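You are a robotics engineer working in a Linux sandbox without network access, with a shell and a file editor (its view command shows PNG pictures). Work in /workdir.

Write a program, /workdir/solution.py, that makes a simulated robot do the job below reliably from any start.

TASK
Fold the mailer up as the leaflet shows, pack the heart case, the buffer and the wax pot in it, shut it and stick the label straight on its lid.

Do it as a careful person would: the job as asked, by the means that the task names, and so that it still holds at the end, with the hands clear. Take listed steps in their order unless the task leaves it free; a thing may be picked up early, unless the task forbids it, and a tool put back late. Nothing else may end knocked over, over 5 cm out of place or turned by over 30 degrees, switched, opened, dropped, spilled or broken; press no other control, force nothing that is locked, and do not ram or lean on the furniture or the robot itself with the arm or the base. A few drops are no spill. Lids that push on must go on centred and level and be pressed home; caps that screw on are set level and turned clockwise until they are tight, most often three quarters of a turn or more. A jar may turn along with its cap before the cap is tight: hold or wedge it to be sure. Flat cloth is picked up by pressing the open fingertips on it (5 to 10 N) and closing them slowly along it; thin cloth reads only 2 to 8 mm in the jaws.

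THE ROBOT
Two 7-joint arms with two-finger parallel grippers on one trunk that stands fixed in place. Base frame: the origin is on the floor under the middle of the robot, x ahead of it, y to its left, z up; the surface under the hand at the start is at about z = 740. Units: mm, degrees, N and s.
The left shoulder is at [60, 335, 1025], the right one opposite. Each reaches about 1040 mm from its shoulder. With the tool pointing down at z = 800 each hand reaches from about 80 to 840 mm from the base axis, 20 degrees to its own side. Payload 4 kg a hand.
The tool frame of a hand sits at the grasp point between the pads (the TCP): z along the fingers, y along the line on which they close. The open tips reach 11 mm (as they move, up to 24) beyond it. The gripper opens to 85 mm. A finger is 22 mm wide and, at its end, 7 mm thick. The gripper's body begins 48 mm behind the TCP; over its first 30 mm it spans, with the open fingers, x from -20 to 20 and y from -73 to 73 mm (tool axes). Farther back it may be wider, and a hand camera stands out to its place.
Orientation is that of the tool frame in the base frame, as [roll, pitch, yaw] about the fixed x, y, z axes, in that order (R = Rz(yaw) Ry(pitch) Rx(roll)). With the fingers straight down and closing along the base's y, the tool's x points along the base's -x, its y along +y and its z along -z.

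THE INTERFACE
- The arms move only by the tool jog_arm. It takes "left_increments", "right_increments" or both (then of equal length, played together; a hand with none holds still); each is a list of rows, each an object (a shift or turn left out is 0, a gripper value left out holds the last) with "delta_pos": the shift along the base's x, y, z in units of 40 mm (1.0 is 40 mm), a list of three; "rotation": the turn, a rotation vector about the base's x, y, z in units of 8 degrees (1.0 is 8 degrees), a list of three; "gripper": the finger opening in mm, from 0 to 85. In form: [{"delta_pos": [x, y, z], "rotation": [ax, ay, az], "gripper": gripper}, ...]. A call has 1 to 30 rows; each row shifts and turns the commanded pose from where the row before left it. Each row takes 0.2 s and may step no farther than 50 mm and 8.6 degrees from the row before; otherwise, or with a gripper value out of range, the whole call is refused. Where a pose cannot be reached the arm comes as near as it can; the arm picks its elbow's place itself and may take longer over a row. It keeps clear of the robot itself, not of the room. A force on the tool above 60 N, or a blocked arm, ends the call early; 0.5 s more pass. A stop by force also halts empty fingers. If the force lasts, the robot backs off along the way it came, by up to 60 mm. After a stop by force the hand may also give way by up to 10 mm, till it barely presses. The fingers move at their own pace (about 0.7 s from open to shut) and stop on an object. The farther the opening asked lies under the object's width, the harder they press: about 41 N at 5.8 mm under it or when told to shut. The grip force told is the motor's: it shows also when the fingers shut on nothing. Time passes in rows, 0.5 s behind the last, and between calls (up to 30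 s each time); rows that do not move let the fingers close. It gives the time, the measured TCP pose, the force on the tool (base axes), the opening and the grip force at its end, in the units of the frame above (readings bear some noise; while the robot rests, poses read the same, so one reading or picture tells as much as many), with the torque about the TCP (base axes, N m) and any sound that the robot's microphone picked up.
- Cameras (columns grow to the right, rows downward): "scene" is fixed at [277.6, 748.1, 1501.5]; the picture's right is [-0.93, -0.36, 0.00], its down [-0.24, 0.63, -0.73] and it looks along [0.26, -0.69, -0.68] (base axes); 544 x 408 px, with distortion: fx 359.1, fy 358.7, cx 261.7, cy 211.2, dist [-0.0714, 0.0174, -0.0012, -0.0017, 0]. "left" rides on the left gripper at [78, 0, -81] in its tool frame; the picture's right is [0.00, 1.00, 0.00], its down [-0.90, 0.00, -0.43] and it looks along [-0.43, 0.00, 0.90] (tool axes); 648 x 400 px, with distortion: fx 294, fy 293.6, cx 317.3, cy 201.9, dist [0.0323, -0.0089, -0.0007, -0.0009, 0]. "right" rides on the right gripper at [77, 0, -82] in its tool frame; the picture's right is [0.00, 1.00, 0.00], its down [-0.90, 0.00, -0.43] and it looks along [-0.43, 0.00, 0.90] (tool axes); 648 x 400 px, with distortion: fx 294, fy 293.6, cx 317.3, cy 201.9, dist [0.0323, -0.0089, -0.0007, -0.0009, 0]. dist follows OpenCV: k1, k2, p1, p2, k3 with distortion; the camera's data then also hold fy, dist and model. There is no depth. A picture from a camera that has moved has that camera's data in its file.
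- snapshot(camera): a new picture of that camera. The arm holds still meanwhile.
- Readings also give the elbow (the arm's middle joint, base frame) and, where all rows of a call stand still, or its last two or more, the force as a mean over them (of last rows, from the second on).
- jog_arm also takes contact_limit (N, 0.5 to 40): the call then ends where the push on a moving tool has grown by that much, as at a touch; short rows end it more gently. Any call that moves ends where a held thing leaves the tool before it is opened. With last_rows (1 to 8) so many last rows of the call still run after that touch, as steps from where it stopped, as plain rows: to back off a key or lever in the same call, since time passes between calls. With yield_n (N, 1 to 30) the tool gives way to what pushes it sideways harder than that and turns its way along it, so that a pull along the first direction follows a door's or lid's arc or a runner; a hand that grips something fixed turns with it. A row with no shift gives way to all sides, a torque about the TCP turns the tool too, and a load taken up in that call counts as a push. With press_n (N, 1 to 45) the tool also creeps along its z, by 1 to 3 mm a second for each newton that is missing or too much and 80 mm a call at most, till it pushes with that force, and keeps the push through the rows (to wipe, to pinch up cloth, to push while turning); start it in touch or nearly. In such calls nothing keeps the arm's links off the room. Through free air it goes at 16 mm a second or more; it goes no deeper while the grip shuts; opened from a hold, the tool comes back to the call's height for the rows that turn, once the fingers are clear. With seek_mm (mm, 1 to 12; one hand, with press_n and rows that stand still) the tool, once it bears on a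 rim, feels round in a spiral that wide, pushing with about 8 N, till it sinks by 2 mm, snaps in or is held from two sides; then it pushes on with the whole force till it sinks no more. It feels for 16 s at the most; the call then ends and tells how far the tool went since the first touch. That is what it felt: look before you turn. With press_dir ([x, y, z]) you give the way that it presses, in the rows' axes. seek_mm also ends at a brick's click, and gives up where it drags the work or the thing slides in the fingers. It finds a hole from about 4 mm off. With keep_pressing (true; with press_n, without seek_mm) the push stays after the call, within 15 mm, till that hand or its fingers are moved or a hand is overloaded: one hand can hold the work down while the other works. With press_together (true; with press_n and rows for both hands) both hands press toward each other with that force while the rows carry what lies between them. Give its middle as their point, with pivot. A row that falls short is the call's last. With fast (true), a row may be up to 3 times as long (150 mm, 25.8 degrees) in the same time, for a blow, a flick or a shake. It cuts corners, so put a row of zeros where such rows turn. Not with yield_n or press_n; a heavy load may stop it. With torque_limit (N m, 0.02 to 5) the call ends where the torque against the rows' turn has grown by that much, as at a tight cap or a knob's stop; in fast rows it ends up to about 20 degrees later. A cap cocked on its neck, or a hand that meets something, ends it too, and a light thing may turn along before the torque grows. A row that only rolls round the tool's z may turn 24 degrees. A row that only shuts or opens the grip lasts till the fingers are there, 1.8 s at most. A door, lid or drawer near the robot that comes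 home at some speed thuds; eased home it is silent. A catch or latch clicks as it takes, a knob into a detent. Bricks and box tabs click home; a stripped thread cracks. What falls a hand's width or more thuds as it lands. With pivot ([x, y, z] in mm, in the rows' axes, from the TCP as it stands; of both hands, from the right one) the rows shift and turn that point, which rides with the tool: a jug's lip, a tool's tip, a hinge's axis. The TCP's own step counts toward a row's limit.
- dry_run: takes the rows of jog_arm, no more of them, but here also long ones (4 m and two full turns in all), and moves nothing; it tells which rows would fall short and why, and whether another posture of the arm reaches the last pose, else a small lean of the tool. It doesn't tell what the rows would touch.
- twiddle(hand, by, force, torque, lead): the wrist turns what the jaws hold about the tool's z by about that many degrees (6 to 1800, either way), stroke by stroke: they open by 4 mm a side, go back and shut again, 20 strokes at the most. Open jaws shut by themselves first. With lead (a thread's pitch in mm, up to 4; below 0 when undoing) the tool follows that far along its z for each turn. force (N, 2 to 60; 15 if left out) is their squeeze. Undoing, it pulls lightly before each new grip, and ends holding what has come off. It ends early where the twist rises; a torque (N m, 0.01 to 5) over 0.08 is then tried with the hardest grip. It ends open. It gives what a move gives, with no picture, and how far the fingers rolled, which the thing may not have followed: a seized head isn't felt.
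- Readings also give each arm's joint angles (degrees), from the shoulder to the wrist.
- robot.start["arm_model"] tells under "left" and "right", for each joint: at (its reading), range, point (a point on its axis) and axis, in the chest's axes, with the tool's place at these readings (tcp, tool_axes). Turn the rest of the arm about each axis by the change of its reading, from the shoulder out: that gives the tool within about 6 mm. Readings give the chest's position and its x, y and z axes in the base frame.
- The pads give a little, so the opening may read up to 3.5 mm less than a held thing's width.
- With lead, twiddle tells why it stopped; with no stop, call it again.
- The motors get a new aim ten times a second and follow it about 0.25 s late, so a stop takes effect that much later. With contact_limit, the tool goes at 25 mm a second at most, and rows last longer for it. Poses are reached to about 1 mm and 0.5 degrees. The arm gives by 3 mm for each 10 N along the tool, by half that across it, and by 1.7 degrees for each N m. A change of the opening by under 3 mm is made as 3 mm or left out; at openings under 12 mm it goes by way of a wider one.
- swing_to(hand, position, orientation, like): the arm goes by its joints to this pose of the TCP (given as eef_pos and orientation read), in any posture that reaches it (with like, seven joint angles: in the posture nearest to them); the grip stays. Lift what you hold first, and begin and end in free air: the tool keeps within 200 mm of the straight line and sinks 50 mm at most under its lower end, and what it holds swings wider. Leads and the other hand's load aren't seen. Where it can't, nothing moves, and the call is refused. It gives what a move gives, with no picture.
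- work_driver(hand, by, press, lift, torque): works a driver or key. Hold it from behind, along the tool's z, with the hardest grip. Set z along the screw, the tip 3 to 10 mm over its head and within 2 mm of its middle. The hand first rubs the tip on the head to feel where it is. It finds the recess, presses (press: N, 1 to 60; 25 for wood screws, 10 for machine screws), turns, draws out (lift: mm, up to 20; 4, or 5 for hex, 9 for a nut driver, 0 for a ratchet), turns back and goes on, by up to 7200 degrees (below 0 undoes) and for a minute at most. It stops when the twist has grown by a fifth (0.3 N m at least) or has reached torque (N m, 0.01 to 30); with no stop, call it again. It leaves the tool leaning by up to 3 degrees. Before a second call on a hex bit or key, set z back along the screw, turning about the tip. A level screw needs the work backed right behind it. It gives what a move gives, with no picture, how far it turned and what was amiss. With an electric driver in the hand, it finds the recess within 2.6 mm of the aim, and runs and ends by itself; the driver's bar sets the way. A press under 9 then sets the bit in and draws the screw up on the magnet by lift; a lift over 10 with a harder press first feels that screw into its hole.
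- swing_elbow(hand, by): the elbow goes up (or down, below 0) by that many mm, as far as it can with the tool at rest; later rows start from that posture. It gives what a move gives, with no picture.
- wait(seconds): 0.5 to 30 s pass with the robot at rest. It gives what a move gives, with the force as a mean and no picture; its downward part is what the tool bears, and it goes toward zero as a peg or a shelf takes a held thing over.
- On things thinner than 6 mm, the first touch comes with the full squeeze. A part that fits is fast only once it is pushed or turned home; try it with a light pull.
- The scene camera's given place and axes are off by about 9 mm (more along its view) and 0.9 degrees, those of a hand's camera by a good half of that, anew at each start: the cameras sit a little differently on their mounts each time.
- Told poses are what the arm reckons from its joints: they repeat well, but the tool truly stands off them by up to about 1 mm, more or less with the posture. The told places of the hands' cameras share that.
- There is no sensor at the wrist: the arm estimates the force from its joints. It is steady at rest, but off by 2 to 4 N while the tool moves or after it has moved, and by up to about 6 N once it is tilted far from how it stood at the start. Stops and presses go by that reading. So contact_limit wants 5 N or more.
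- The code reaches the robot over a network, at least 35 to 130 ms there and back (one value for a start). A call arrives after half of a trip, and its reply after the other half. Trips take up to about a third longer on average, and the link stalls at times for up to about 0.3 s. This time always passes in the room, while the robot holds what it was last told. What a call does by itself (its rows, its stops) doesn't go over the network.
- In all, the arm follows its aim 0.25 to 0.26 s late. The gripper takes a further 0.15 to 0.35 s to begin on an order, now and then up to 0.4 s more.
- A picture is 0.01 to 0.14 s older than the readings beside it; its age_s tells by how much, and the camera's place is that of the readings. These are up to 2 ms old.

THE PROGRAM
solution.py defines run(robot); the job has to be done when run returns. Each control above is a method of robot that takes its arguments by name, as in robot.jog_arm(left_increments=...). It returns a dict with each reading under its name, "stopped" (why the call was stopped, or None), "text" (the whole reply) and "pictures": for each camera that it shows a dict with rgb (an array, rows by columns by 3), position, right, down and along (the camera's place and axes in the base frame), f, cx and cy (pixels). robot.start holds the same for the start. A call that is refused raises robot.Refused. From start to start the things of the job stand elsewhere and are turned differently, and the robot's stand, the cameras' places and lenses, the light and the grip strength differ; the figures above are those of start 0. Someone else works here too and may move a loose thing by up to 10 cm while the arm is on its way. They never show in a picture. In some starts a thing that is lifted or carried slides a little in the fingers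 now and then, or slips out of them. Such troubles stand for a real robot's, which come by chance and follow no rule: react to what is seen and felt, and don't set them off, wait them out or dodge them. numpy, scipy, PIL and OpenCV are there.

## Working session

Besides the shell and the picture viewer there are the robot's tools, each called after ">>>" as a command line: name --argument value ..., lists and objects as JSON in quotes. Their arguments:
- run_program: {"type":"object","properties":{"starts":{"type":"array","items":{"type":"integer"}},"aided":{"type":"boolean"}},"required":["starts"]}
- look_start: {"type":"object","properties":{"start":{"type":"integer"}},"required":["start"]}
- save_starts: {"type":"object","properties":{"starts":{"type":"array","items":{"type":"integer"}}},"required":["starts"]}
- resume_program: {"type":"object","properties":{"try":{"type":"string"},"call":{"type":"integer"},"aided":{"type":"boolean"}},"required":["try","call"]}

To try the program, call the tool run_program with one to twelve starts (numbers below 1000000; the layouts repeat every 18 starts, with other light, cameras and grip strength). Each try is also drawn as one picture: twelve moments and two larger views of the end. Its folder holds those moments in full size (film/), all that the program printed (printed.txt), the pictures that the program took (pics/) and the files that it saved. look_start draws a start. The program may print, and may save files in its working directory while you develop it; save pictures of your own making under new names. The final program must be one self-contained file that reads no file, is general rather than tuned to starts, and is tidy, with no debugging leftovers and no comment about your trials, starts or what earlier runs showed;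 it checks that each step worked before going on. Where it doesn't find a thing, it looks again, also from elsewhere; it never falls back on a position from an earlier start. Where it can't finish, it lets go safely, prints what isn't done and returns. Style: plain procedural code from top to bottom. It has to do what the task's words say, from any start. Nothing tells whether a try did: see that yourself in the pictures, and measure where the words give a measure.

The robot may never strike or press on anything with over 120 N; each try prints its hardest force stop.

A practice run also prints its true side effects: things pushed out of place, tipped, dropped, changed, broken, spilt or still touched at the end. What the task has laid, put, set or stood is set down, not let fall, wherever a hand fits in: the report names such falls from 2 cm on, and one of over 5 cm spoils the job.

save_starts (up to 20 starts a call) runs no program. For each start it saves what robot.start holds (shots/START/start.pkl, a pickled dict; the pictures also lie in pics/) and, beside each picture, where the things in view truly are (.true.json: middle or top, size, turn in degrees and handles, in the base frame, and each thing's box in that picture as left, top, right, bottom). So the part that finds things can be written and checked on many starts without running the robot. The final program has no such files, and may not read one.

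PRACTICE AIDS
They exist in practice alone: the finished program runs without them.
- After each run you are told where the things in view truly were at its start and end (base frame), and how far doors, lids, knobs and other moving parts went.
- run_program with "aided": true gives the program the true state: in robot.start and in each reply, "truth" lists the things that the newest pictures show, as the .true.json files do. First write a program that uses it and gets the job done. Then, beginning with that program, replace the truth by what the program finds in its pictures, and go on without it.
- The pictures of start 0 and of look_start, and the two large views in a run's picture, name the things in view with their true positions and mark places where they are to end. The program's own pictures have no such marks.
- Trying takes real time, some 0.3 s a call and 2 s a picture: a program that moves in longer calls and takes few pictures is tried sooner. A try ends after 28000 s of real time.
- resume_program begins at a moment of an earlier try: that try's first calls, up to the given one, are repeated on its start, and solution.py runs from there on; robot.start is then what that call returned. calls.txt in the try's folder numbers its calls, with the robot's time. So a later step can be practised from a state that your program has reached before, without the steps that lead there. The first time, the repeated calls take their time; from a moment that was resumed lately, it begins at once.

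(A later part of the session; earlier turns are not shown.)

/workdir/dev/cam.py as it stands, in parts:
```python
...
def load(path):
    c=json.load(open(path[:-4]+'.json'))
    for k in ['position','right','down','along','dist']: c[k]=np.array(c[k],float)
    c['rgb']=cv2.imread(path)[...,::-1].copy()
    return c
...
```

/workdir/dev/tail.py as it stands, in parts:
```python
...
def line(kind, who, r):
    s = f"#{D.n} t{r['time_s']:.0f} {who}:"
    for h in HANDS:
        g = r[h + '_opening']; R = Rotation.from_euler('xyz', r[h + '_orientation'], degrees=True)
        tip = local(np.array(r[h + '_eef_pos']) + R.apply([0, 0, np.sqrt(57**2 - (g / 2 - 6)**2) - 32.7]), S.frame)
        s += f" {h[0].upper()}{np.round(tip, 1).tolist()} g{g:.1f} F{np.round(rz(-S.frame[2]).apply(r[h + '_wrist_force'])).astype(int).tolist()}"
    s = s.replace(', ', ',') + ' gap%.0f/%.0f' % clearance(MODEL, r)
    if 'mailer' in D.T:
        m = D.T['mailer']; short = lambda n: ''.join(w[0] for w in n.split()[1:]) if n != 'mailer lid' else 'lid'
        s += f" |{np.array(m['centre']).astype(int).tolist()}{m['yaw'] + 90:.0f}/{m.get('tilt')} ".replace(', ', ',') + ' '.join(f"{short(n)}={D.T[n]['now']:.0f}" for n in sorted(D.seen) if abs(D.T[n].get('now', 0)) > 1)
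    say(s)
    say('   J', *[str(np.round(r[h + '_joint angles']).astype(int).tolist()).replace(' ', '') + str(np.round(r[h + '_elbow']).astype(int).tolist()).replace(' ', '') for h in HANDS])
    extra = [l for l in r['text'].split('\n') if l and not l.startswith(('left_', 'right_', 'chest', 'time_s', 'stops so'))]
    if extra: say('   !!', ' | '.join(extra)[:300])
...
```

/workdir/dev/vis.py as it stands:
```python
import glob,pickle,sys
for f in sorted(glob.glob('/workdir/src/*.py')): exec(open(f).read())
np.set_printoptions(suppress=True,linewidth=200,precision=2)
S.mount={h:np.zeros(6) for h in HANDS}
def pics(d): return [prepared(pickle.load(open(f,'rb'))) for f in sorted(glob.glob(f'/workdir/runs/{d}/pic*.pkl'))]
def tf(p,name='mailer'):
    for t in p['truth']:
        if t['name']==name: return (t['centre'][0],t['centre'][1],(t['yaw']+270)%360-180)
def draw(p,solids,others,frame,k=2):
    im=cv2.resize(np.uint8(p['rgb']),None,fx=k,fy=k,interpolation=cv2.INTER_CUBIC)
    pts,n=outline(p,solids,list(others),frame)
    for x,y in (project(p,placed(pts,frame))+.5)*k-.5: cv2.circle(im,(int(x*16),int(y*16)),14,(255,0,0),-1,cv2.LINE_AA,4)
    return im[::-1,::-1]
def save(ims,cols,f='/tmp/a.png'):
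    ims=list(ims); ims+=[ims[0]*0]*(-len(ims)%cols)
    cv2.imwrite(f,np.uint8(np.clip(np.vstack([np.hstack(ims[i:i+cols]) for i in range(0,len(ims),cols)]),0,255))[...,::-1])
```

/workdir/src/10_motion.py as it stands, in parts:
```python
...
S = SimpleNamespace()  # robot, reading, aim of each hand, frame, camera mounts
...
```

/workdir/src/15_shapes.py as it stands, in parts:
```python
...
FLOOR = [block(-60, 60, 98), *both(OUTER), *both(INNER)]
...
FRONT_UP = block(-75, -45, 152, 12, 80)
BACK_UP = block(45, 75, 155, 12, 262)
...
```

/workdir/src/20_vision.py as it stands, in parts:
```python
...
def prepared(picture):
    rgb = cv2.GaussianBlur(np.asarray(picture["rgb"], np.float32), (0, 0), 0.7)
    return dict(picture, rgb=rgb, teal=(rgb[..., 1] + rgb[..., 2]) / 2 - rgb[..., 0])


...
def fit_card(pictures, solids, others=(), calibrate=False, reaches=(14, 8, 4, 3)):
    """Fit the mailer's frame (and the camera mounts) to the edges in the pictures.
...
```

```bash
cd /workdir; cat > dev/lg.sh <<'E'
#!/bin/bash
# lg.sh run from to [width]
awk -v a=$2 -v b=$3 '/^#/{n=substr($1,2)+0} n>=a&&n<=b&&!/^   J/' /workdir/runs/$1/log.txt | cut -c1-${4:-230}
E
chmod +x dev/lg.sh; dev/lg.sh 068_start10 1 62 210
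```

```text
#1 t2 go_to_lookout: L[400.1,250.2,340.5] g85.1 F[0,-2,-1] R[478.5,-257.7,267.0] g85.1 F[0,0,0] gap366/409 |[537,-95,741]-8/0 
#2 t5 go_to_lookout: L[400.2,250.3,339.8] g85.1 F[-1,-2,0] R[400.1,-249.5,339.9] g85.1 F[0,1,2] gap352/396 |[537,-95,741]-8/0 
#3 pic left survey_blank
#4 pic right survey_blank
#5 t9 survey_blank: L[59.4,130.8,280.4] g85.1 F[-2,0,-2] R[59.2,-129.3,280.6] g85.1 F[-1,0,3] gap164/326 |[537,-95,741]-8/0 
   !! left joints allow a turn about the tool's z of: [140.0, -270.0] | right joints allow a turn about the tool's z of: [290.0, -130.0]
#6 pic left survey_blank
#7 pic right survey_blank
#8 t12 survey_blank: L[39.1,110.2,230.5] g85.1 F[-2,0,-3] R[-120.0,-129.8,229.9] g85.1 F[2,-1,2] gap159/268 |[537,-95,741]-8/0 
   !! left joints allow a turn about the tool's z of: [250.0, -200.0] | right joints allow a turn about the tool's z of: [350.0, -20.0]
#9 pic left survey_blank
#10 pic right survey_blank
   fit [535.3 -95.8  -8. ] 0.92 (537.0, -95.0, -8.0)
   find heart case [668.2 280.6   4. ] ([672.0, 281.0, 748.0], -176.0, 0)
   find wax pot [552.9 262.6  20.6] ([555.0, 263.0, 748.0], 35.0, 0)
   find buffer [706.   83.6  13.4] ([710.0, 83.0, 748.0], -168.0, 0)
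   find label [ 728.4 -433.4  -16.6] ([731.0, -433.0, 815.0], -106.0, 0)
   choose_place [490.3 -48.    4. ]
#11 t19 look_closely: L[86.1,215.2,132.0] g85.1 F[-1,1,-1] R[-106.1,-150.1,229.8] g85.1 F[0,0,2] gap235/288 |[537,-95,741]-8/0 
   !! left joints allow a turn about the tool's z of: [140.0, -320.0]
#12 pic left look_closely
   find buffer [706.3  82.5  12.5] ([710.0, 83.0, 748.0], -168.0, 0)
MARK draw_aside1 12
#13 t21 draw_aside: L[142.9,200.7,23.2] g0.0 F[-1,0,-3] R[-106.0,-150.1,229.9] g85.1 F[1,1,2] gap272/275 |[537,-95,741]-8/0 
   !! left joints allow a turn about the tool's z of: [140.0, -320.0]
#14 t24 draw_aside: L[118.1,293.9,23.9] g0.0 F[0,-1,-2] R[-106.1,-150.1,229.8] g85.1 F[1,1,2] gap333/342 |[537,-95,741]-8/0 
   !! left joints allow a turn about the tool's z of: [140.0, -320.0]
#15 t26 look_closely: L[67.0,298.9,133.9] g85.1 F[1,0,-2] R[-106.1,-150.1,229.8] g85.1 F[1,-1,3] gap300/351 |[537,-95,741]-8/0 
   !! left joints allow a turn about the tool's z of: [140.0, -320.0]
#16 pic left look_closely
   find buffer [694.3 178.2  19.5] ([698.0, 179.0, 748.0], -160.0, 0)
#17 t29 fold_mailer: L[39.5,150.1,209.4] g0.0 F[-1,1,-1] R[-149.7,-10.1,149.8] g85.1 F[1,-1,2] gap158/208 |[537,-95,741]-8/0 
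   !! left joints allow a turn about the tool's z of: [190.0, -220.0] | right joints allow a turn about the tool's z of: [360.0, -110.0]
#18 t32 fold_mailer: L[45.5,119.7,199.1] g0.0 F[-1,0,-2] R[-149.6,-10.0,149.9] g85.1 F[1,-1,1] gap163/219 |[537,-95,741]-8/0 
#19 pic right refit
   fit [535.8 -95.5  -7.9] 0.94 (537.0, -95.0, -8.0)
MARK fold_walls2 19
#20 t34 crease_front_wall: L[45.5,42.4,16.4] g0.0 F[-2,1,-2] R[-154.5,-0.8,11.8] g50.4 F[0,0,1] gap131/236 |[537,-95,741]-8/0 
   !! left joints allow a turn about the tool's z of: [220.0, -210.0] | right joints allow a turn about the tool's z of: [360.0, -100.0]
#21 t36 crease_front_wall: L[41.9,42.7,6.1] g0.0 F[0,2,24] R[-152.0,-0.1,-0.4] g50.4 F[0,-1,4] gap124/231 |[537,-95,741]-8/0 
   !! left joints allow a turn about the tool's z of: [220.0, -220.0] | right joints allow a turn about the tool's z of: [360.0, -110.0]
#22 t37 crease_front_wall: L[42.1,42.7,6.1] g0.0 F[1,2,24] R[-145.7,-0.3,0.5] g50.4 F[-12,0,4] gap118/225 |[537,-95,741]-8/0 
   !! right joints allow a turn about the tool's z of: [360.0, -100.0]
#23 t39 crease_front_wall: L[43.5,42.5,6.3] g0.0 F[2,2,23] R[-143.6,-3.5,4.0] g50.4 F[-9,-2,3] gap128/243 |[539,-96,741]-7/0 fw=6
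   !! right joints allow a turn about the tool's z of: [360.0, -90.0]
#24 t44 crease_front_wall: L[44.9,42.8,6.2] g0.0 F[4,3,22] R[-16.9,4.2,32.1] g41.2 F[-10,6,16] gap26/187 |[542,-97,741]-6/0 fw=148 lfe=-29 rfe=-29
   !! right joints allow a turn about the tool's z of: [360.0, -80.0]
#25 t52 crease_front_wall: L[44.8,42.8,6.2] g0.0 F[4,2,21] R[-15.8,1.1,30.6] g48.4 F[-5,2,9] gap25/189 |[542,-97,741]-6/0 fw=150 lfe=-39 rfe=-39
#26 t53 crease_front_wall: L[44.8,42.8,6.2] g0.0 F[4,2,21] R[-90.6,-0.5,65.1] g54.3 F[1,0,0] gap85/201 |[542,-97,741]-5/0 fw=88 lfe=-18 rfe=-18
   !! right joints allow a turn about the tool's z of: [360.0, -90.0]
#27 t57 crease_front_wall: L[45.0,129.8,120.4] g0.0 F[-2,-1,-3] R[-61.2,-60.6,209.7] g85.1 F[0,0,2] gap184/308 |[539,-96,742]-5/0 fw=88 lfe=-18 rfe=-18
   !! left joints allow a turn about the tool's z of: [220.0, -210.0] | right joints allow a turn about the tool's z of: [300.0, -180.0]
#28 pic right refit
   fit [537.5 -96.7  -5.3] 0.98 (539.0, -96.0, -5.0)
#29 t59 raise_front_wall: L[49.3,128.8,120.0] g0.0 F[-2,-1,-3] R[-61.9,-30.0,43.3] g72.5 F[0,0,3] gap127/236 |[539,-96,742]-5/0 fw=88 lfe=-18 rfe=-18
   !! right joints allow a turn about the tool's z of: [300.0, -170.0]
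#30 t60 raise_front_wall: L[49.3,128.8,120.0] g0.0 F[-2,-1,-3] R[-58.3,-30.2,41.9] g2.8 F[1,0,4] gap126/240 |[539,-96,742]-5/0 fw=90 lfe=-18 rfe=-18
   !! right joints allow a turn about the tool's z of: [300.0, -170.0]
#31 t61 slide_mailer: L[49.3,128.8,120.0] g0.0 F[-2,-1,-3] R[-58.1,-30.3,44.0] g2.8 F[0,0,1] gap126/241 |[539,-96,743]-5/1 fw=89 lfe=-18 rfe=-18
   !! right joints allow a turn about the tool's z of: [300.0, -170.0]
#32 t62 slide_mailer: L[113.1,67.3,120.0] g0.0 F[-2,0,-3] R[-58.4,-29.7,42.0] g2.8 F[-1,0,2] gap139/227 |[491,-47,742]4/0 fw=90 lfe=-18 rfe=-18
   !! right joints allow a turn about the tool's z of: [300.0, -170.0]
MARK raise_back_wall3 32
#33 t64 raise_back_wall: L[137.5,150.5,92.8] g36.1 F[-2,0,-1] R[-58.4,-47.2,74.6] g2.8 F[0,1,3] gap255/417 |[491,-54,785]4/17 fw=89 lfe=-18 rfe=-18 row=8 rwt=4
   !! left joints allow a turn about the tool's z of: [190.0, -220.0] | right joints allow a turn about the tool's z of: [310.0, -160.0]
#34 t65 raise_back_wall: L[114.5,70.1,68.2] g36.1 F[-2,2,-2] R[-58.4,-47.2,74.5] g2.8 F[0,1,3] gap183/367 |[491,-54,785]4/17 fw=89 lfe=-18 rfe=-18 row=8
   !! left joints allow a turn about the tool's z of: [190.0, -220.0]
#35 t67 raise_back_wall: L[114.6,69.4,68.3] g2.8 F[-2,1,-2] R[-58.4,-47.3,74.6] g2.8 F[0,1,3] gap189/380 |[491,-54,785]4/17 fw=90 lfe=-18 rfe=-18 row=8
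   !! left joints allow a turn about the tool's z of: [190.0, -220.0]
#36 t71 raise_back_wall: L[59.8,79.8,57.1] g3.1 F[-1,1,-2] R[-58.6,-29.5,42.5] g3.1 F[0,2,2] gap131/284 |[491,-47,742]4/0 bw=89 fw=90 lfe=-18 rfe=-18
   !! left joints allow a turn about the tool's z of: [120.0, -340.0] | right joints allow a turn about the tool's z of: [300.0, -170.0]
#37 t72 raise_back_wall: L[59.6,79.7,57.1] g3.1 F[-1,2,7] R[-58.6,-29.6,42.5] g3.1 F[0,2,3] gap131/284 |[491,-47,742]4/0 bw=90 fw=90 lfe=-18 rfe=-18
   !! left joints allow a turn about the tool's z of: [120.0, -340.0]
#38 t73 raise_back_wall: L[59.7,80.0,57.2] g3.1 F[-1,2,7] R[-58.7,-30.3,44.2] g44.0 F[0,0,4] gap122/285 |[491,-47,743]4/1 bw=90 fw=88 lfe=-18 rfe=-18
   !! right joints allow a turn about the tool's z of: [300.0, -170.0]
#39 t76 raise_back_wall: L[59.7,79.9,57.2] g3.1 F[-1,2,7] R[-29.5,-130.4,189.7] g85.1 F[0,1,2] gap223/440 |[491,-47,743]4/1 bw=90 fw=88 lfe=-18 rlw=1
   !! right joints allow a turn about the tool's z of: [360.0, -90.0]
#40 pic right refit
   fit [488.8 -50.3   4.7] 0.59 (491.0, -47.0, 4.0)
#41 t78 fold_ears: L[62.3,81.4,57.2] g3.1 F[-1,2,7] R[-93.4,-132.7,15.8] g0.0 F[-2,2,4] gap256/466 |[491,-47,743]4/1 bw=90 rfe=-18 riw=1 rwt=1
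   !! right joints allow a turn about the tool's z of: [360.0, -40.0]
#42 t84 fold_ears: L[62.0,81.2,57.1] g2.8 F[-1,2,8] R[-33.4,-64.6,16.0] g0.0 F[1,2,3] gap168/389 |[489,-46,742]3/0 bw=90 fw=84 rbe=-1 rfe=150 rwt=1
   !! right joints allow a turn about the tool's z of: [360.0, -40.0]
#43 t86 fold_ears: L[62.0,81.3,57.2] g2.8 F[-1,2,8] R[-19.5,-181.8,48.9] g0.0 F[-2,4,3] gap267/506 |[490,-46,742]4/1 bw=90 rbe=-1 rfe=83 riw=1 rwt=1
   !! right joints allow a turn about the tool's z of: [360.0, -30.0]
#44 t89 fold_ears: L[62.2,81.3,57.2] g2.8 F[-1,2,8] R[94.0,-133.5,16.2] g0.0 F[-3,3,3] gap215/446 |[490,-46,742]4/1 bw=90 rbe=-1 riw=1 rlw=1 rwt=1
   !! right joints allow a turn about the tool's z of: [360.0, -20.0]
#45 t95 fold_ears: L[62.1,81.3,57.1] g3.1 F[-1,2,7] R[34.0,-63.7,15.6] g0.0 F[-3,-1,4] gap147/380 |[491,-47,742]4/0 bw=90 rbe=155 rfe=83 rlw=1 rwt=1
   !! right joints allow a turn about the tool's z of: [360.0, -40.0]
#46 t97 fold_ears: L[62.1,81.3,57.1] g3.1 F[-2,2,7] R[20.3,-181.1,48.8] g0.0 F[-2,1,5] gap259/502 |[491,-47,742]4/0 bw=90 rbe=86 riw=1 rlw=1 rwt=1
   !! right joints allow a turn about the tool's z of: [360.0, -30.0]
MARK fold_side_wall4 46
#47 t100 fold_side_wall: L[61.5,89.8,66.7] g2.8 F[0,-1,2] R[-11.0,-274.4,15.7] g0.0 F[-3,1,4] gap369/554 |[490,-45,763]4/8 bw=90 lfe=-18 low=2 lwt=6 riw=1 rwt=1
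   !! left joints allow a turn about the tool's z of: [100.0, -340.0] | right joints allow a turn about the tool's z of: [360.0, -10.0]
#48 t100 fold_side_wall: L[61.5,89.8,66.6] g3.1 F[0,-1,2] R[-11.2,-227.5,15.7] g0.0 F[-4,1,2] gap323/551 |[490,-45,763]4/8 bw=90 lfe=-18 low=2 lwt=6 riw=1 rwt=1
   !! right joints allow a turn about the tool's z of: [360.0, -20.0]
#49 t102 fold_side_wall: L[61.8,81.6,57.1] g3.1 F[-1,3,5] R[-11.7,-218.8,35.6] g0.0 F[-4,2,4] gap303/542 |[490,-46,741]4/0 bw=90 lfe=-18 lwt=1 riw=8 row=16 rwt=8
   !! left joints allow a turn about the tool's z of: [120.0, -340.0] | right joints allow a turn about the tool's z of: [360.0, -20.0]
#50 t104 fold_side_wall: L[61.7,81.5,56.9] g3.1 F[-2,3,7] R[-11.0,-92.0,122.2] g0.0 F[-2,-1,3] gap188/446 |[490,-46,742]4/0 bw=90 rbe=90 rfe=89 riw=5 rlw=1 row=89 rwt=6
   !! right joints allow a turn about the tool's z of: [360.0, -50.0]
#51 t106 fold_side_wall: L[61.6,81.5,56.9] g3.1 F[-1,3,6] R[-11.7,-82.9,73.9] g61.9 F[-2,1,6] gap143/368 |[490,-46,741]4/0 bw=90 rbe=90 rfe=89 riw=12 rlw=1 row=89 rwt=71
   !! right joints allow a turn about the tool's z of: [360.0, -60.0]
#52 t107 fold_side_wall: L[61.6,81.4,56.9] g3.1 F[-1,3,6] R[-11.7,-81.1,59.7] g48.4 F[0,0,7] gap128/293 |[490,-46,741]4/0 bw=90 rbe=90 rfe=89 riw=34 rlw=1 row=89 rwt=84
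   !! right joints allow a turn about the tool's z of: [360.0, -70.0]
#53 t108 fold_side_wall: L[61.6,81.4,56.9] g3.1 F[-1,4,6] R[-11.5,-90.1,30.4] g37.2 F[-1,0,3] gap106/200 |[490,-46,741]4/0 bw=90 fw=83 rbe=90 rfe=89 riw=78 row=89 rwt=86
   !! right joints allow a turn about the tool's z of: [360.0, -70.0]
#54 t110 fold_side_wall: L[61.4,80.8,57.1] g3.1 F[-2,3,6] R[-11.5,-90.7,31.7] g26.9 F[-1,2,4] gap112/217 |[490,-47,741]4/0 bw=90 fw=84 rbe=90 rfe=90 riw=89 row=90 rwt=80
   !! right joints allow a turn about the tool's z of: [360.0, -70.0]
#55 t111 fold_side_wall: L[61.5,80.6,57.1] g3.1 F[-1,3,6] R[-10.9,-92.4,31.9] g19.6 F[3,1,3] gap118/233 |[490,-47,741]4/0 bw=90 fw=84 rbe=90 rfe=90 riw=103 row=90 rwt=71
   !! right joints allow a turn about the tool's z of: [360.0, -70.0]
#56 t112 fold_side_wall: L[61.4,80.6,57.1] g3.1 F[-1,3,7] R[-11.5,-93.2,32.1] g14.0 F[1,2,1] gap123/246 |[490,-47,742]4/0 bw=90 rbe=90 rfe=90 riw=109 rlw=1 row=90 rwt=69
   !! right joints allow a turn about the tool's z of: [360.0, -70.0]
#57 t114 fold_side_wall: L[61.6,80.4,57.2] g3.1 F[-2,2,-2] R[-11.1,-92.6,33.4] g9.5 F[0,-1,3] gap129/265 |[491,-48,742]4/0 bw=90 rbe=90 rfe=90 riw=111 rlw=1 row=90 rwt=69
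   !! right joints allow a turn about the tool's z of: [360.0, -70.0] | stopped in row 1 (right hand): the held thing left the tool; the commanded pose is now the measured one
#58 t115 fold_side_wall: L[61.2,80.1,57.1] g3.1 F[-1,1,5] R[-12.0,-92.8,33.3] g10.4 F[1,2,2] gap129/262 |[490,-48,742]4/0 bw=90 rbe=90 rfe=90 riw=111 rlw=1 row=90 rwt=69
   !! left joints allow a turn about the tool's z of: [120.0, -340.0] | right joints allow a turn about the tool's z of: [360.0, -70.0]
#59 t116 fold_side_wall: L[61.1,79.8,57.1] g3.1 F[-2,1,6] R[-12.0,-93.2,33.2] g9.5 F[0,6,-1] gap133/274 |[490,-48,742]4/0 bw=90 rbe=90 rfe=90 riw=111 rlw=1 row=90 rwt=69
   !! right joints allow a turn about the tool's z of: [360.0, -70.0]
#60 t118 fold_side_wall: L[61.1,79.7,57.1] g3.1 F[-2,1,6] R[-8.6,-93.1,6.3] g9.2 F[-3,-3,34] gap123/258 |[490,-48,741]4/0 bw=90 fw=86 rbe=90 rfe=90 riw=99 row=90 rwt=81
   !! right joints allow a turn about the tool's z of: [360.0, -70.0] | heard: click, click
#61 t120 fold_side_wall: L[61.1,79.6,57.1] g3.1 F[-3,2,6] R[-8.2,-93.1,6.5] g13.2 F[-1,0,5] gap122/258 |[490,-48,741]4/0 bw=90 fw=88 rbe=90 rfe=90 riw=98 row=90 rwt=81
   !! right joints allow a turn about the tool's z of: [360.0, -70.0]
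#62 t121 fold_side_wall: L[61.2,79.7,57.1] g3.1 F[-3,2,6] R[-12.7,-94.4,39.6] g13.7 F[-1,1,2] gap137/277 |[490,-48,742]4/0 bw=90 rbe=90 rfe=90 riw=104 rlw=1 row=90 rwt=75
   !! right joints allow a turn about the tool's z of: [360.0, -70.0]
MARK change_sides5 62
```

View /workdir/runs/068_start0/film.png

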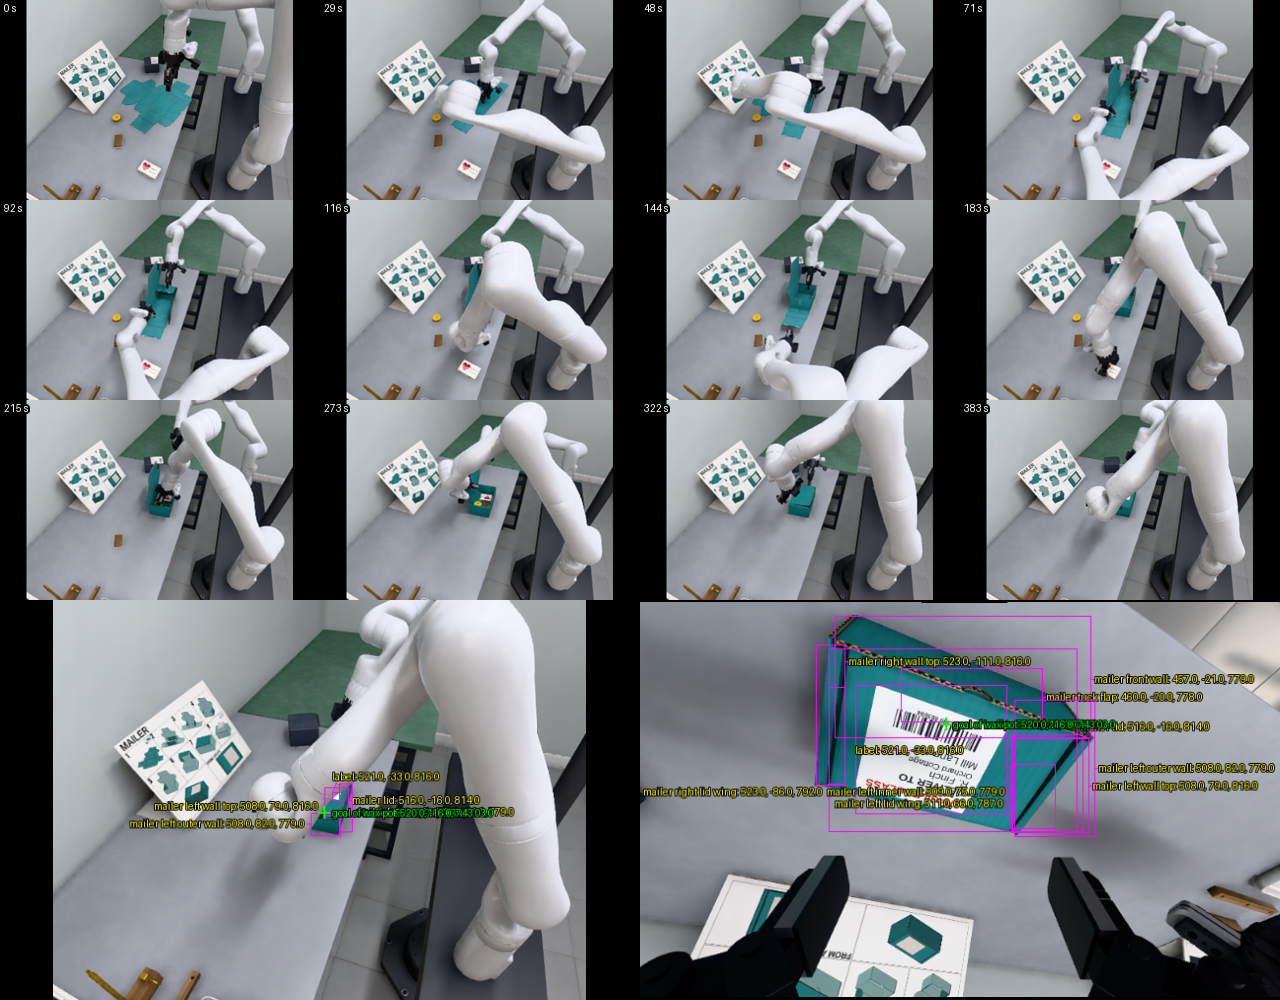

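```bash
cd /workdir; sed -i "s/if l and not l.startswith(('left_', 'right_', 'chest', 'time_s', 'stops so'))/if l and 'joints allow' not in l and not l.startswith(('left_', 'right_', 'chest', 'time_s', 'stops so'))/" dev/tail.py; sed -i 's/| cut -c1/| sed -E "s\/ ?(left|right) joints allow[^]]*\\] ?\\|?\/\/g" | grep -v -x "   !!" | cut -c1/' dev/lg.sh; dev/lg.sh 068_start0 34 35 210; dev/lg.sh 068_start0 46 57 210; dev/lg.sh 068_start0 74 84 210; echo;  dev/lg.sh 068_start10 80 98 210
```

```text
#34 pic right refit
   fit [517.4 -13.1   4.5] 0.84 (516.0, -10.0, 4.0)
#35 t65 fold_ears: L[59.4,83.4,58.0] g3.3 F[3,3,8] R[-93.7,-131.9,16.4] g0.0 F[1,0,0] gap256/466 |[516,-10,742]4/1 bw=90 rfe=-15 riw=1 rwt=1
#46 t93 fold_side_wall: L[59.8,83.9,57.7] g3.3 F[3,4,4] R[-12.1,-80.3,59.7] g48.8 F[-1,0,2] gap129/297 |[516,-9,741]4/0 bw=90 rbe=90 rfe=89 riw=39 rlw=1 row=89 rwt=80
#47 t94 fold_side_wall: L[59.8,83.7,57.7] g3.3 F[3,4,5] R[-11.9,-89.8,30.3] g36.7 F[-1,2,2] gap107/203 |[516,-9,741]4/0 bw=90 fw=83 rbe=90 rfe=89 riw=81 row=89 rwt=82
#48 t95 fold_side_wall: L[59.6,83.6,57.7] g3.3 F[3,5,7] R[-12.4,-90.9,30.5] g27.3 F[0,0,-1] gap112/217 |[517,-9,742]4/0 bw=90 fw=83 rbe=90 rfe=89 riw=90 row=89 rwt=79
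#49 t97 fold_side_wall: L[59.5,83.3,57.7] g3.3 F[3,4,6] R[-11.7,-91.0,32.0] g22.0 F[0,1,3] gap118/234 |[517,-9,741]4/0 bw=90 fw=83 rbe=90 rfe=89 riw=100 row=90 rwt=72
#50 t98 fold_side_wall: L[59.5,83.4,57.7] g3.3 F[3,4,6] R[-12.6,-92.2,31.4] g13.2 F[-2,-2,1] gap124/249 |[517,-10,742]4/0 bw=90 rbe=90 rfe=90 riw=110 rlw=1 row=90 rwt=69
#51 t100 fold_side_wall: L[59.5,83.5,57.6] g3.3 F[3,4,6] R[-12.1,-91.7,32.2] g10.3 F[-1,3,0] gap129/264 |[517,-10,742]4/0 bw=90 rbe=90 rfe=90 riw=111 rlw=1 row=90 rwt=69
#52 t101 fold_side_wall: L[59.5,83.3,57.7] g3.3 F[3,4,6] R[-12.5,-91.5,31.9] g9.2 F[-1,3,0] gap133/276 |[517,-10,742]4/0 bw=90 rbe=90 rfe=90 riw=111 rlw=1 row=90 rwt=69
#53 t104 fold_side_wall: L[59.2,83.2,57.6] g2.9 F[4,3,6] R[-8.2,-91.6,6.4] g9.2 F[-5,-2,31] gap124/261 |[517,-10,741]4/0 bw=90 fw=87 rbe=90 rfe=90 riw=98 row=90 rwt=82
   !! heard: click, click
#54 t105 fold_side_wall: L[59.2,83.0,57.6] g3.3 F[2,3,6] R[-7.1,-92.0,6.6] g13.2 F[0,2,3] gap124/261 |[517,-10,741]4/0 bw=90 fw=88 rbe=90 rfe=90 riw=98 row=90 rwt=81
#55 t106 fold_side_wall: L[59.0,83.0,57.5] g2.9 F[4,2,7] R[-12.5,-92.2,39.1] g13.2 F[-1,0,0] gap137/279 |[517,-10,742]4/0 bw=90 rbe=90 rfe=90 riw=98 rlw=1 row=90 rwt=81
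MARK change_sides4 55
#56 t107 change_sides: L[59.1,82.8,57.5] g2.9 F[3,3,7] R[-12.4,-92.0,38.7] g9.7 F[1,2,1] gap136/279 |[517,-10,742]4/0 bw=90 rbe=90 rfe=90 riw=99 rlw=1 row=90 rwt=81
#57 t108 change_sides: L[58.7,82.7,57.7] g2.9 F[3,3,0] R[-12.5,-92.2,38.6] g9.7 F[1,1,1] gap136/279 |[517,-10,742]4/0 bw=90 rbe=90 rfe=90 riw=99 rlw=1 row=90 rwt=81
#74 t153 fold_side_wall: L[-11.0,91.9,34.4] g36.1 F[-2,2,5] R[-11.4,-94.8,38.7] g9.7 F[-1,-1,2] gap35/42 |[517,-13,742]5/0 lbe=90 lfe=90 liw=61 low=90 lwt=100 rbe=90 rfe=90 riw=100 row=90 rwt=81
#75 t154 fold_side_wall: L[-11.6,91.9,34.9] g30.4 F[-1,3,2] R[-11.8,-94.3,38.6] g9.7 F[-1,-4,1] gap39/58 |[516,-12,742]5/0 lbe=90 lfe=90 liw=74 low=90 lwt=90 rbe=90 rfe=90 riw=100 row=90 rwt=81
#76 t156 fold_side_wall: L[-11.7,93.3,35.5] g22.9 F[-1,5,2] R[-11.7,-95.0,38.6] g9.7 F[0,-4,1] gap45/70 |[516,-13,742]5/0 lbe=90 lfe=90 liw=95 low=90 lwt=75 rbe=90 rfe=90 riw=100 row=90 rwt=80
#77 t157 fold_side_wall: L[-11.2,94.5,35.5] g15.6 F[0,4,4] R[-11.5,-95.3,38.6] g9.7 F[0,-3,0] gap51/84 |[517,-13,742]5/0 lbe=90 lfe=90 liw=108 low=90 lwt=69 rbe=90 rfe=90 riw=100 row=90 rwt=80
#78 t158 fold_side_wall: L[-12.1,95.1,35.4] g10.3 F[0,5,0] R[-11.7,-95.2,38.6] g9.7 F[-1,-3,1] gap57/100 |[516,-13,742]5/0 lbe=90 lfe=90 liw=111 low=90 lwt=69 rbe=90 rfe=90 riw=100 row=90 rwt=80
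#79 t160 fold_side_wall: L[-12.2,95.4,35.7] g9.2 F[1,5,0] R[-12.3,-94.9,38.7] g9.7 F[-1,-3,0] gap60/111 |[516,-13,742]5/0 lbe=90 lfe=90 liw=112 low=90 lwt=68 rbe=90 rfe=90 riw=100 row=90 rwt=80
#80 t162 fold_side_wall: L[-8.6,95.2,15.9] g9.2 F[-1,10,28] R[-12.2,-94.9,39.1] g9.7 F[0,-3,1] gap64/116 |[516,-13,742]5/0 lbe=90 lfe=90 liw=100 low=90 lwt=81 rbe=90 rfe=90 riw=100 row=90 rwt=80
   !! heard: click, click
#81 t164 fold_side_wall: L[-8.9,96.2,15.3] g13.2 F[1,2,-2] R[-11.5,-92.9,39.0] g9.7 F[0,0,1] gap64/117 |[516,-11,742]5/0 lbe=90 lfe=90 liw=99 low=90 lwt=81 rbe=90 rfe=90 riw=100 row=90 rwt=80
#82 t165 fold_side_wall: L[-11.9,94.2,39.2] g13.6 F[2,4,-3] R[-11.7,-94.0,39.0] g9.7 F[0,-1,1] gap59/113 |[516,-12,742]5/0 lbe=90 lfe=90 liw=99 low=90 lwt=81 rbe=90 rfe=90 riw=100 row=90 rwt=80
MARK pack6 82
#83 t167 pack: L[-12.3,93.9,40.5] g23.5 F[1,4,-3] R[-11.8,-93.7,39.4] g24.4 F[2,-1,2] gap57/113 |[516,-13,741]5/0 lbe=90 lfe=90 liw=99 low=90 lwt=81 rbe=90 rfe=90 riw=100 row=90 rwt=79
#84 t169 pack: L[-30.2,199.5,320.4] g85.1 F[1,0,-2] R[-20.0,-250.0,199.8] g0.0 F[-2,1,1] gap381/484 |[516,-13,741]5/0 lwt=81 rbe=90 rfe=90 riw=100 rlw=1 row=90 rwt=79

#80 t166 fold_side_wall: L[-12.8,80.5,60.5] g48.7 F[1,-1,1] R[-12.4,-94.5,39.1] g9.2 F[0,2,2] gap52/115 |[490,-50,742]5/0 lbe=89 lfe=89 liw=18 low=88 lwt=98 rbe=90 rfe=90 riw=105 row=90 rwt=75
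#81 t167 fold_side_wall: L[-11.5,90.6,34.5] g37.2 F[-1,0,4] R[-12.3,-95.2,39.5] g9.2 F[0,0,3] gap33/39 |[490,-50,742]5/0 lbe=90 lfe=90 liw=60 low=90 lwt=100 rbe=90 rfe=90 riw=105 row=90 rwt=75
#82 t169 fold_side_wall: L[-11.0,91.4,34.6] g29.1 F[-1,2,2] R[-12.2,-95.3,38.7] g9.2 F[1,-2,1] gap39/57 |[490,-50,742]4/0 lbe=90 lfe=90 liw=80 low=90 lwt=85 rbe=90 rfe=90 riw=105 row=90 rwt=75
#83 t170 fold_side_wall: L[-11.5,94.2,35.4] g15.1 F[0,3,0] R[-12.0,-96.9,38.8] g9.2 F[0,-4,3] gap49/73 |[490,-52,742]5/0 lbe=90 lfe=90 liw=110 low=90 lwt=69 rbe=90 rfe=90 riw=105 row=90 rwt=75
#84 t171 fold_side_wall: L[-12.6,94.4,34.4] g15.1 F[1,2,-1] R[-12.4,-95.6,39.3] g9.2 F[0,-3,3] gap51/82 |[489,-51,742]5/0 lbe=90 lfe=90 liw=110 low=90 lwt=69 rbe=90 rfe=90 riw=106 row=90 rwt=75
#85 t172 fold_side_wall: L[-12.2,94.1,36.0] g10.1 F[-1,3,-1] R[-12.0,-95.9,38.9] g9.2 F[1,-4,1] gap57/99 |[490,-51,742]5/0 lbe=90 lfe=90 liw=111 low=90 lwt=69 rbe=90 rfe=90 riw=106 row=90 rwt=75
#86 t173 fold_side_wall: L[-12.6,94.5,35.6] g9.2 F[0,1,-2] R[-12.4,-95.3,39.3] g9.2 F[0,-3,2] gap60/111 |[490,-50,742]5/0 lbe=90 lfe=90 liw=111 low=90 lwt=69 rbe=90 rfe=90 riw=106 row=90 rwt=75
#87 t176 fold_side_wall: L[-9.0,93.4,13.7] g9.5 F[-2,7,24] R[-12.3,-96.2,39.6] g9.2 F[0,-3,2] gap64/113 |[490,-52,742]5/0 lbe=90 lfe=90 liw=96 low=90 lwt=85 rbe=90 rfe=90 riw=106 row=90 rwt=74
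   !! heard: click, click
#88 t178 fold_side_wall: L[-9.5,94.4,13.7] g13.7 F[0,0,-1] R[-12.4,-94.7,39.2] g9.2 F[1,0,2] gap63/115 |[490,-50,742]5/0 lbe=90 lfe=90 liw=96 low=90 lwt=84 rbe=90 rfe=90 riw=106 row=90 rwt=74
#89 t179 fold_side_wall: L[-12.6,93.8,40.4] g13.7 F[-1,0,-3] R[-12.4,-95.0,39.3] g9.2 F[1,-1,1] gap60/112 |[490,-50,742]5/0 lbe=90 lfe=90 liw=96 low=90 lwt=84 rbe=90 rfe=90 riw=106 row=90 rwt=74
MARK pack7 89
#90 t181 pack: L[-12.7,94.2,40.5] g24.4 F[0,0,-3] R[-12.3,-95.0,39.6] g24.1 F[1,-1,1] gap58/111 |[490,-50,741]5/0 lbe=90 lfe=90 liw=96 low=90 lwt=84 rbe=90 rfe=90 riw=105 row=90 rwt=74
#91 t184 pack: L[-30.8,199.2,319.8] g85.1 F[-2,0,0] R[-19.2,-249.2,198.6] g0.0 F[-1,3,3] gap380/481 |[490,-50,741]5/0 lwt=84 rbe=90 rfe=90 riw=105 rlw=1 row=90 rwt=74
#92 t187 pack: L[-29.8,265.6,319.4] g85.1 F[0,-1,-2] R[-19.4,-249.3,198.7] g0.0 F[-1,2,3] gap418/528 |[490,-50,741]5/0 lwt=84 rbe=90 rfe=90 riw=105 rlw=1 row=90 rwt=74
#93 t188 pack: L[-15.1,264.7,139.3] g85.1 F[-1,0,1] R[-19.5,-249.4,198.7] g0.0 F[-1,2,3] gap403/474 |[490,-50,741]5/0 lbe=90 lfe=90 liw=96 low=90 lwt=84 rfe=90 rlw=1 row=90 rwt=74
MARK pick_up8 93
#94 t191 look_closely: L[161.5,322.4,138.8] g85.1 F[-1,0,-2] R[-19.4,-249.4,198.7] g0.0 F[0,3,4] gap481/545 |[490,-50,741]5/0 lbe=90 rbe=90 rfe=90 riw=105 rlw=1 row=90 rwt=74
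#95 pic left look_closely
   find heart case [668.8 280.7   4.2] ([672.0, 281.0, 748.0], -176.0, 0)
#96 t194 pick_up: L[206.3,314.1,91.1] g78.4 F[-2,0,-1] R[-19.4,-249.4,198.7] g0.0 F[-1,1,4] gap533/538 |[490,-50,741]5/0 rbe=90 rfe=90 riw=105 rlw=1 row=90 rwt=74
#97 t196 pick_up: L[206.9,314.8,13.3] g78.4 F[-1,-1,-1] R[-19.4,-249.3,198.7] g0.0 F[0,1,4] gap543/523 |[490,-50,741]5/0 rbe=90 rfe=90 riw=105 rlw=1 row=90 rwt=74
#98 t197 pick_up: L[206.1,314.6,6.1] g50.4 F[-2,0,-1] R[-19.4,-249.3,198.7] g0.0 F[0,1,4] gap546/523 |[490,-50,741]5/0 rbe=90 rfe=90 riw=105 rlw=1 row=90 rwt=74
```

```bash
cd /workdir; cat > /tmp/v.py <<'E'
import sys; sys.path.insert(0,'/workdir/dev')
exec(open('/workdir/dev/vis.py').read())
ims=[]
for r,n in (('068_start10',40),('068_start0',34)):
    p=prepared(pickle.load(open(f'/workdir/runs/{r}/pic{n:03d}.pkl','rb'))); S.mount=p['mount']; S.frame=p['frame']
    print(S.frame,tf(p),fit_card([p],FLOOR,[FRONT_UP,BACK_UP])[::2])
    ims.append(draw(p,FLOOR,[FRONT_UP,BACK_UP],S.frame,1))
save(ims,2)
E
python /tmp/v.py
```

```text
(np.float64(490.29604062867816), -48, 4) (491.0, -47.0, 4.0) ((np.float64(488.8093649817589), np.float64(-50.25399911790376), np.float64(4.689859512790299)), np.float64(0.5853658536585366))
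(np.float64(517.6270180538535), -9, 4) (516.0, -10.0, 4.0) ((np.float64(517.4050491111298), np.float64(-13.052610643888125), np.float64(4.511377398557782)), np.float64(0.8426966292134831))
```

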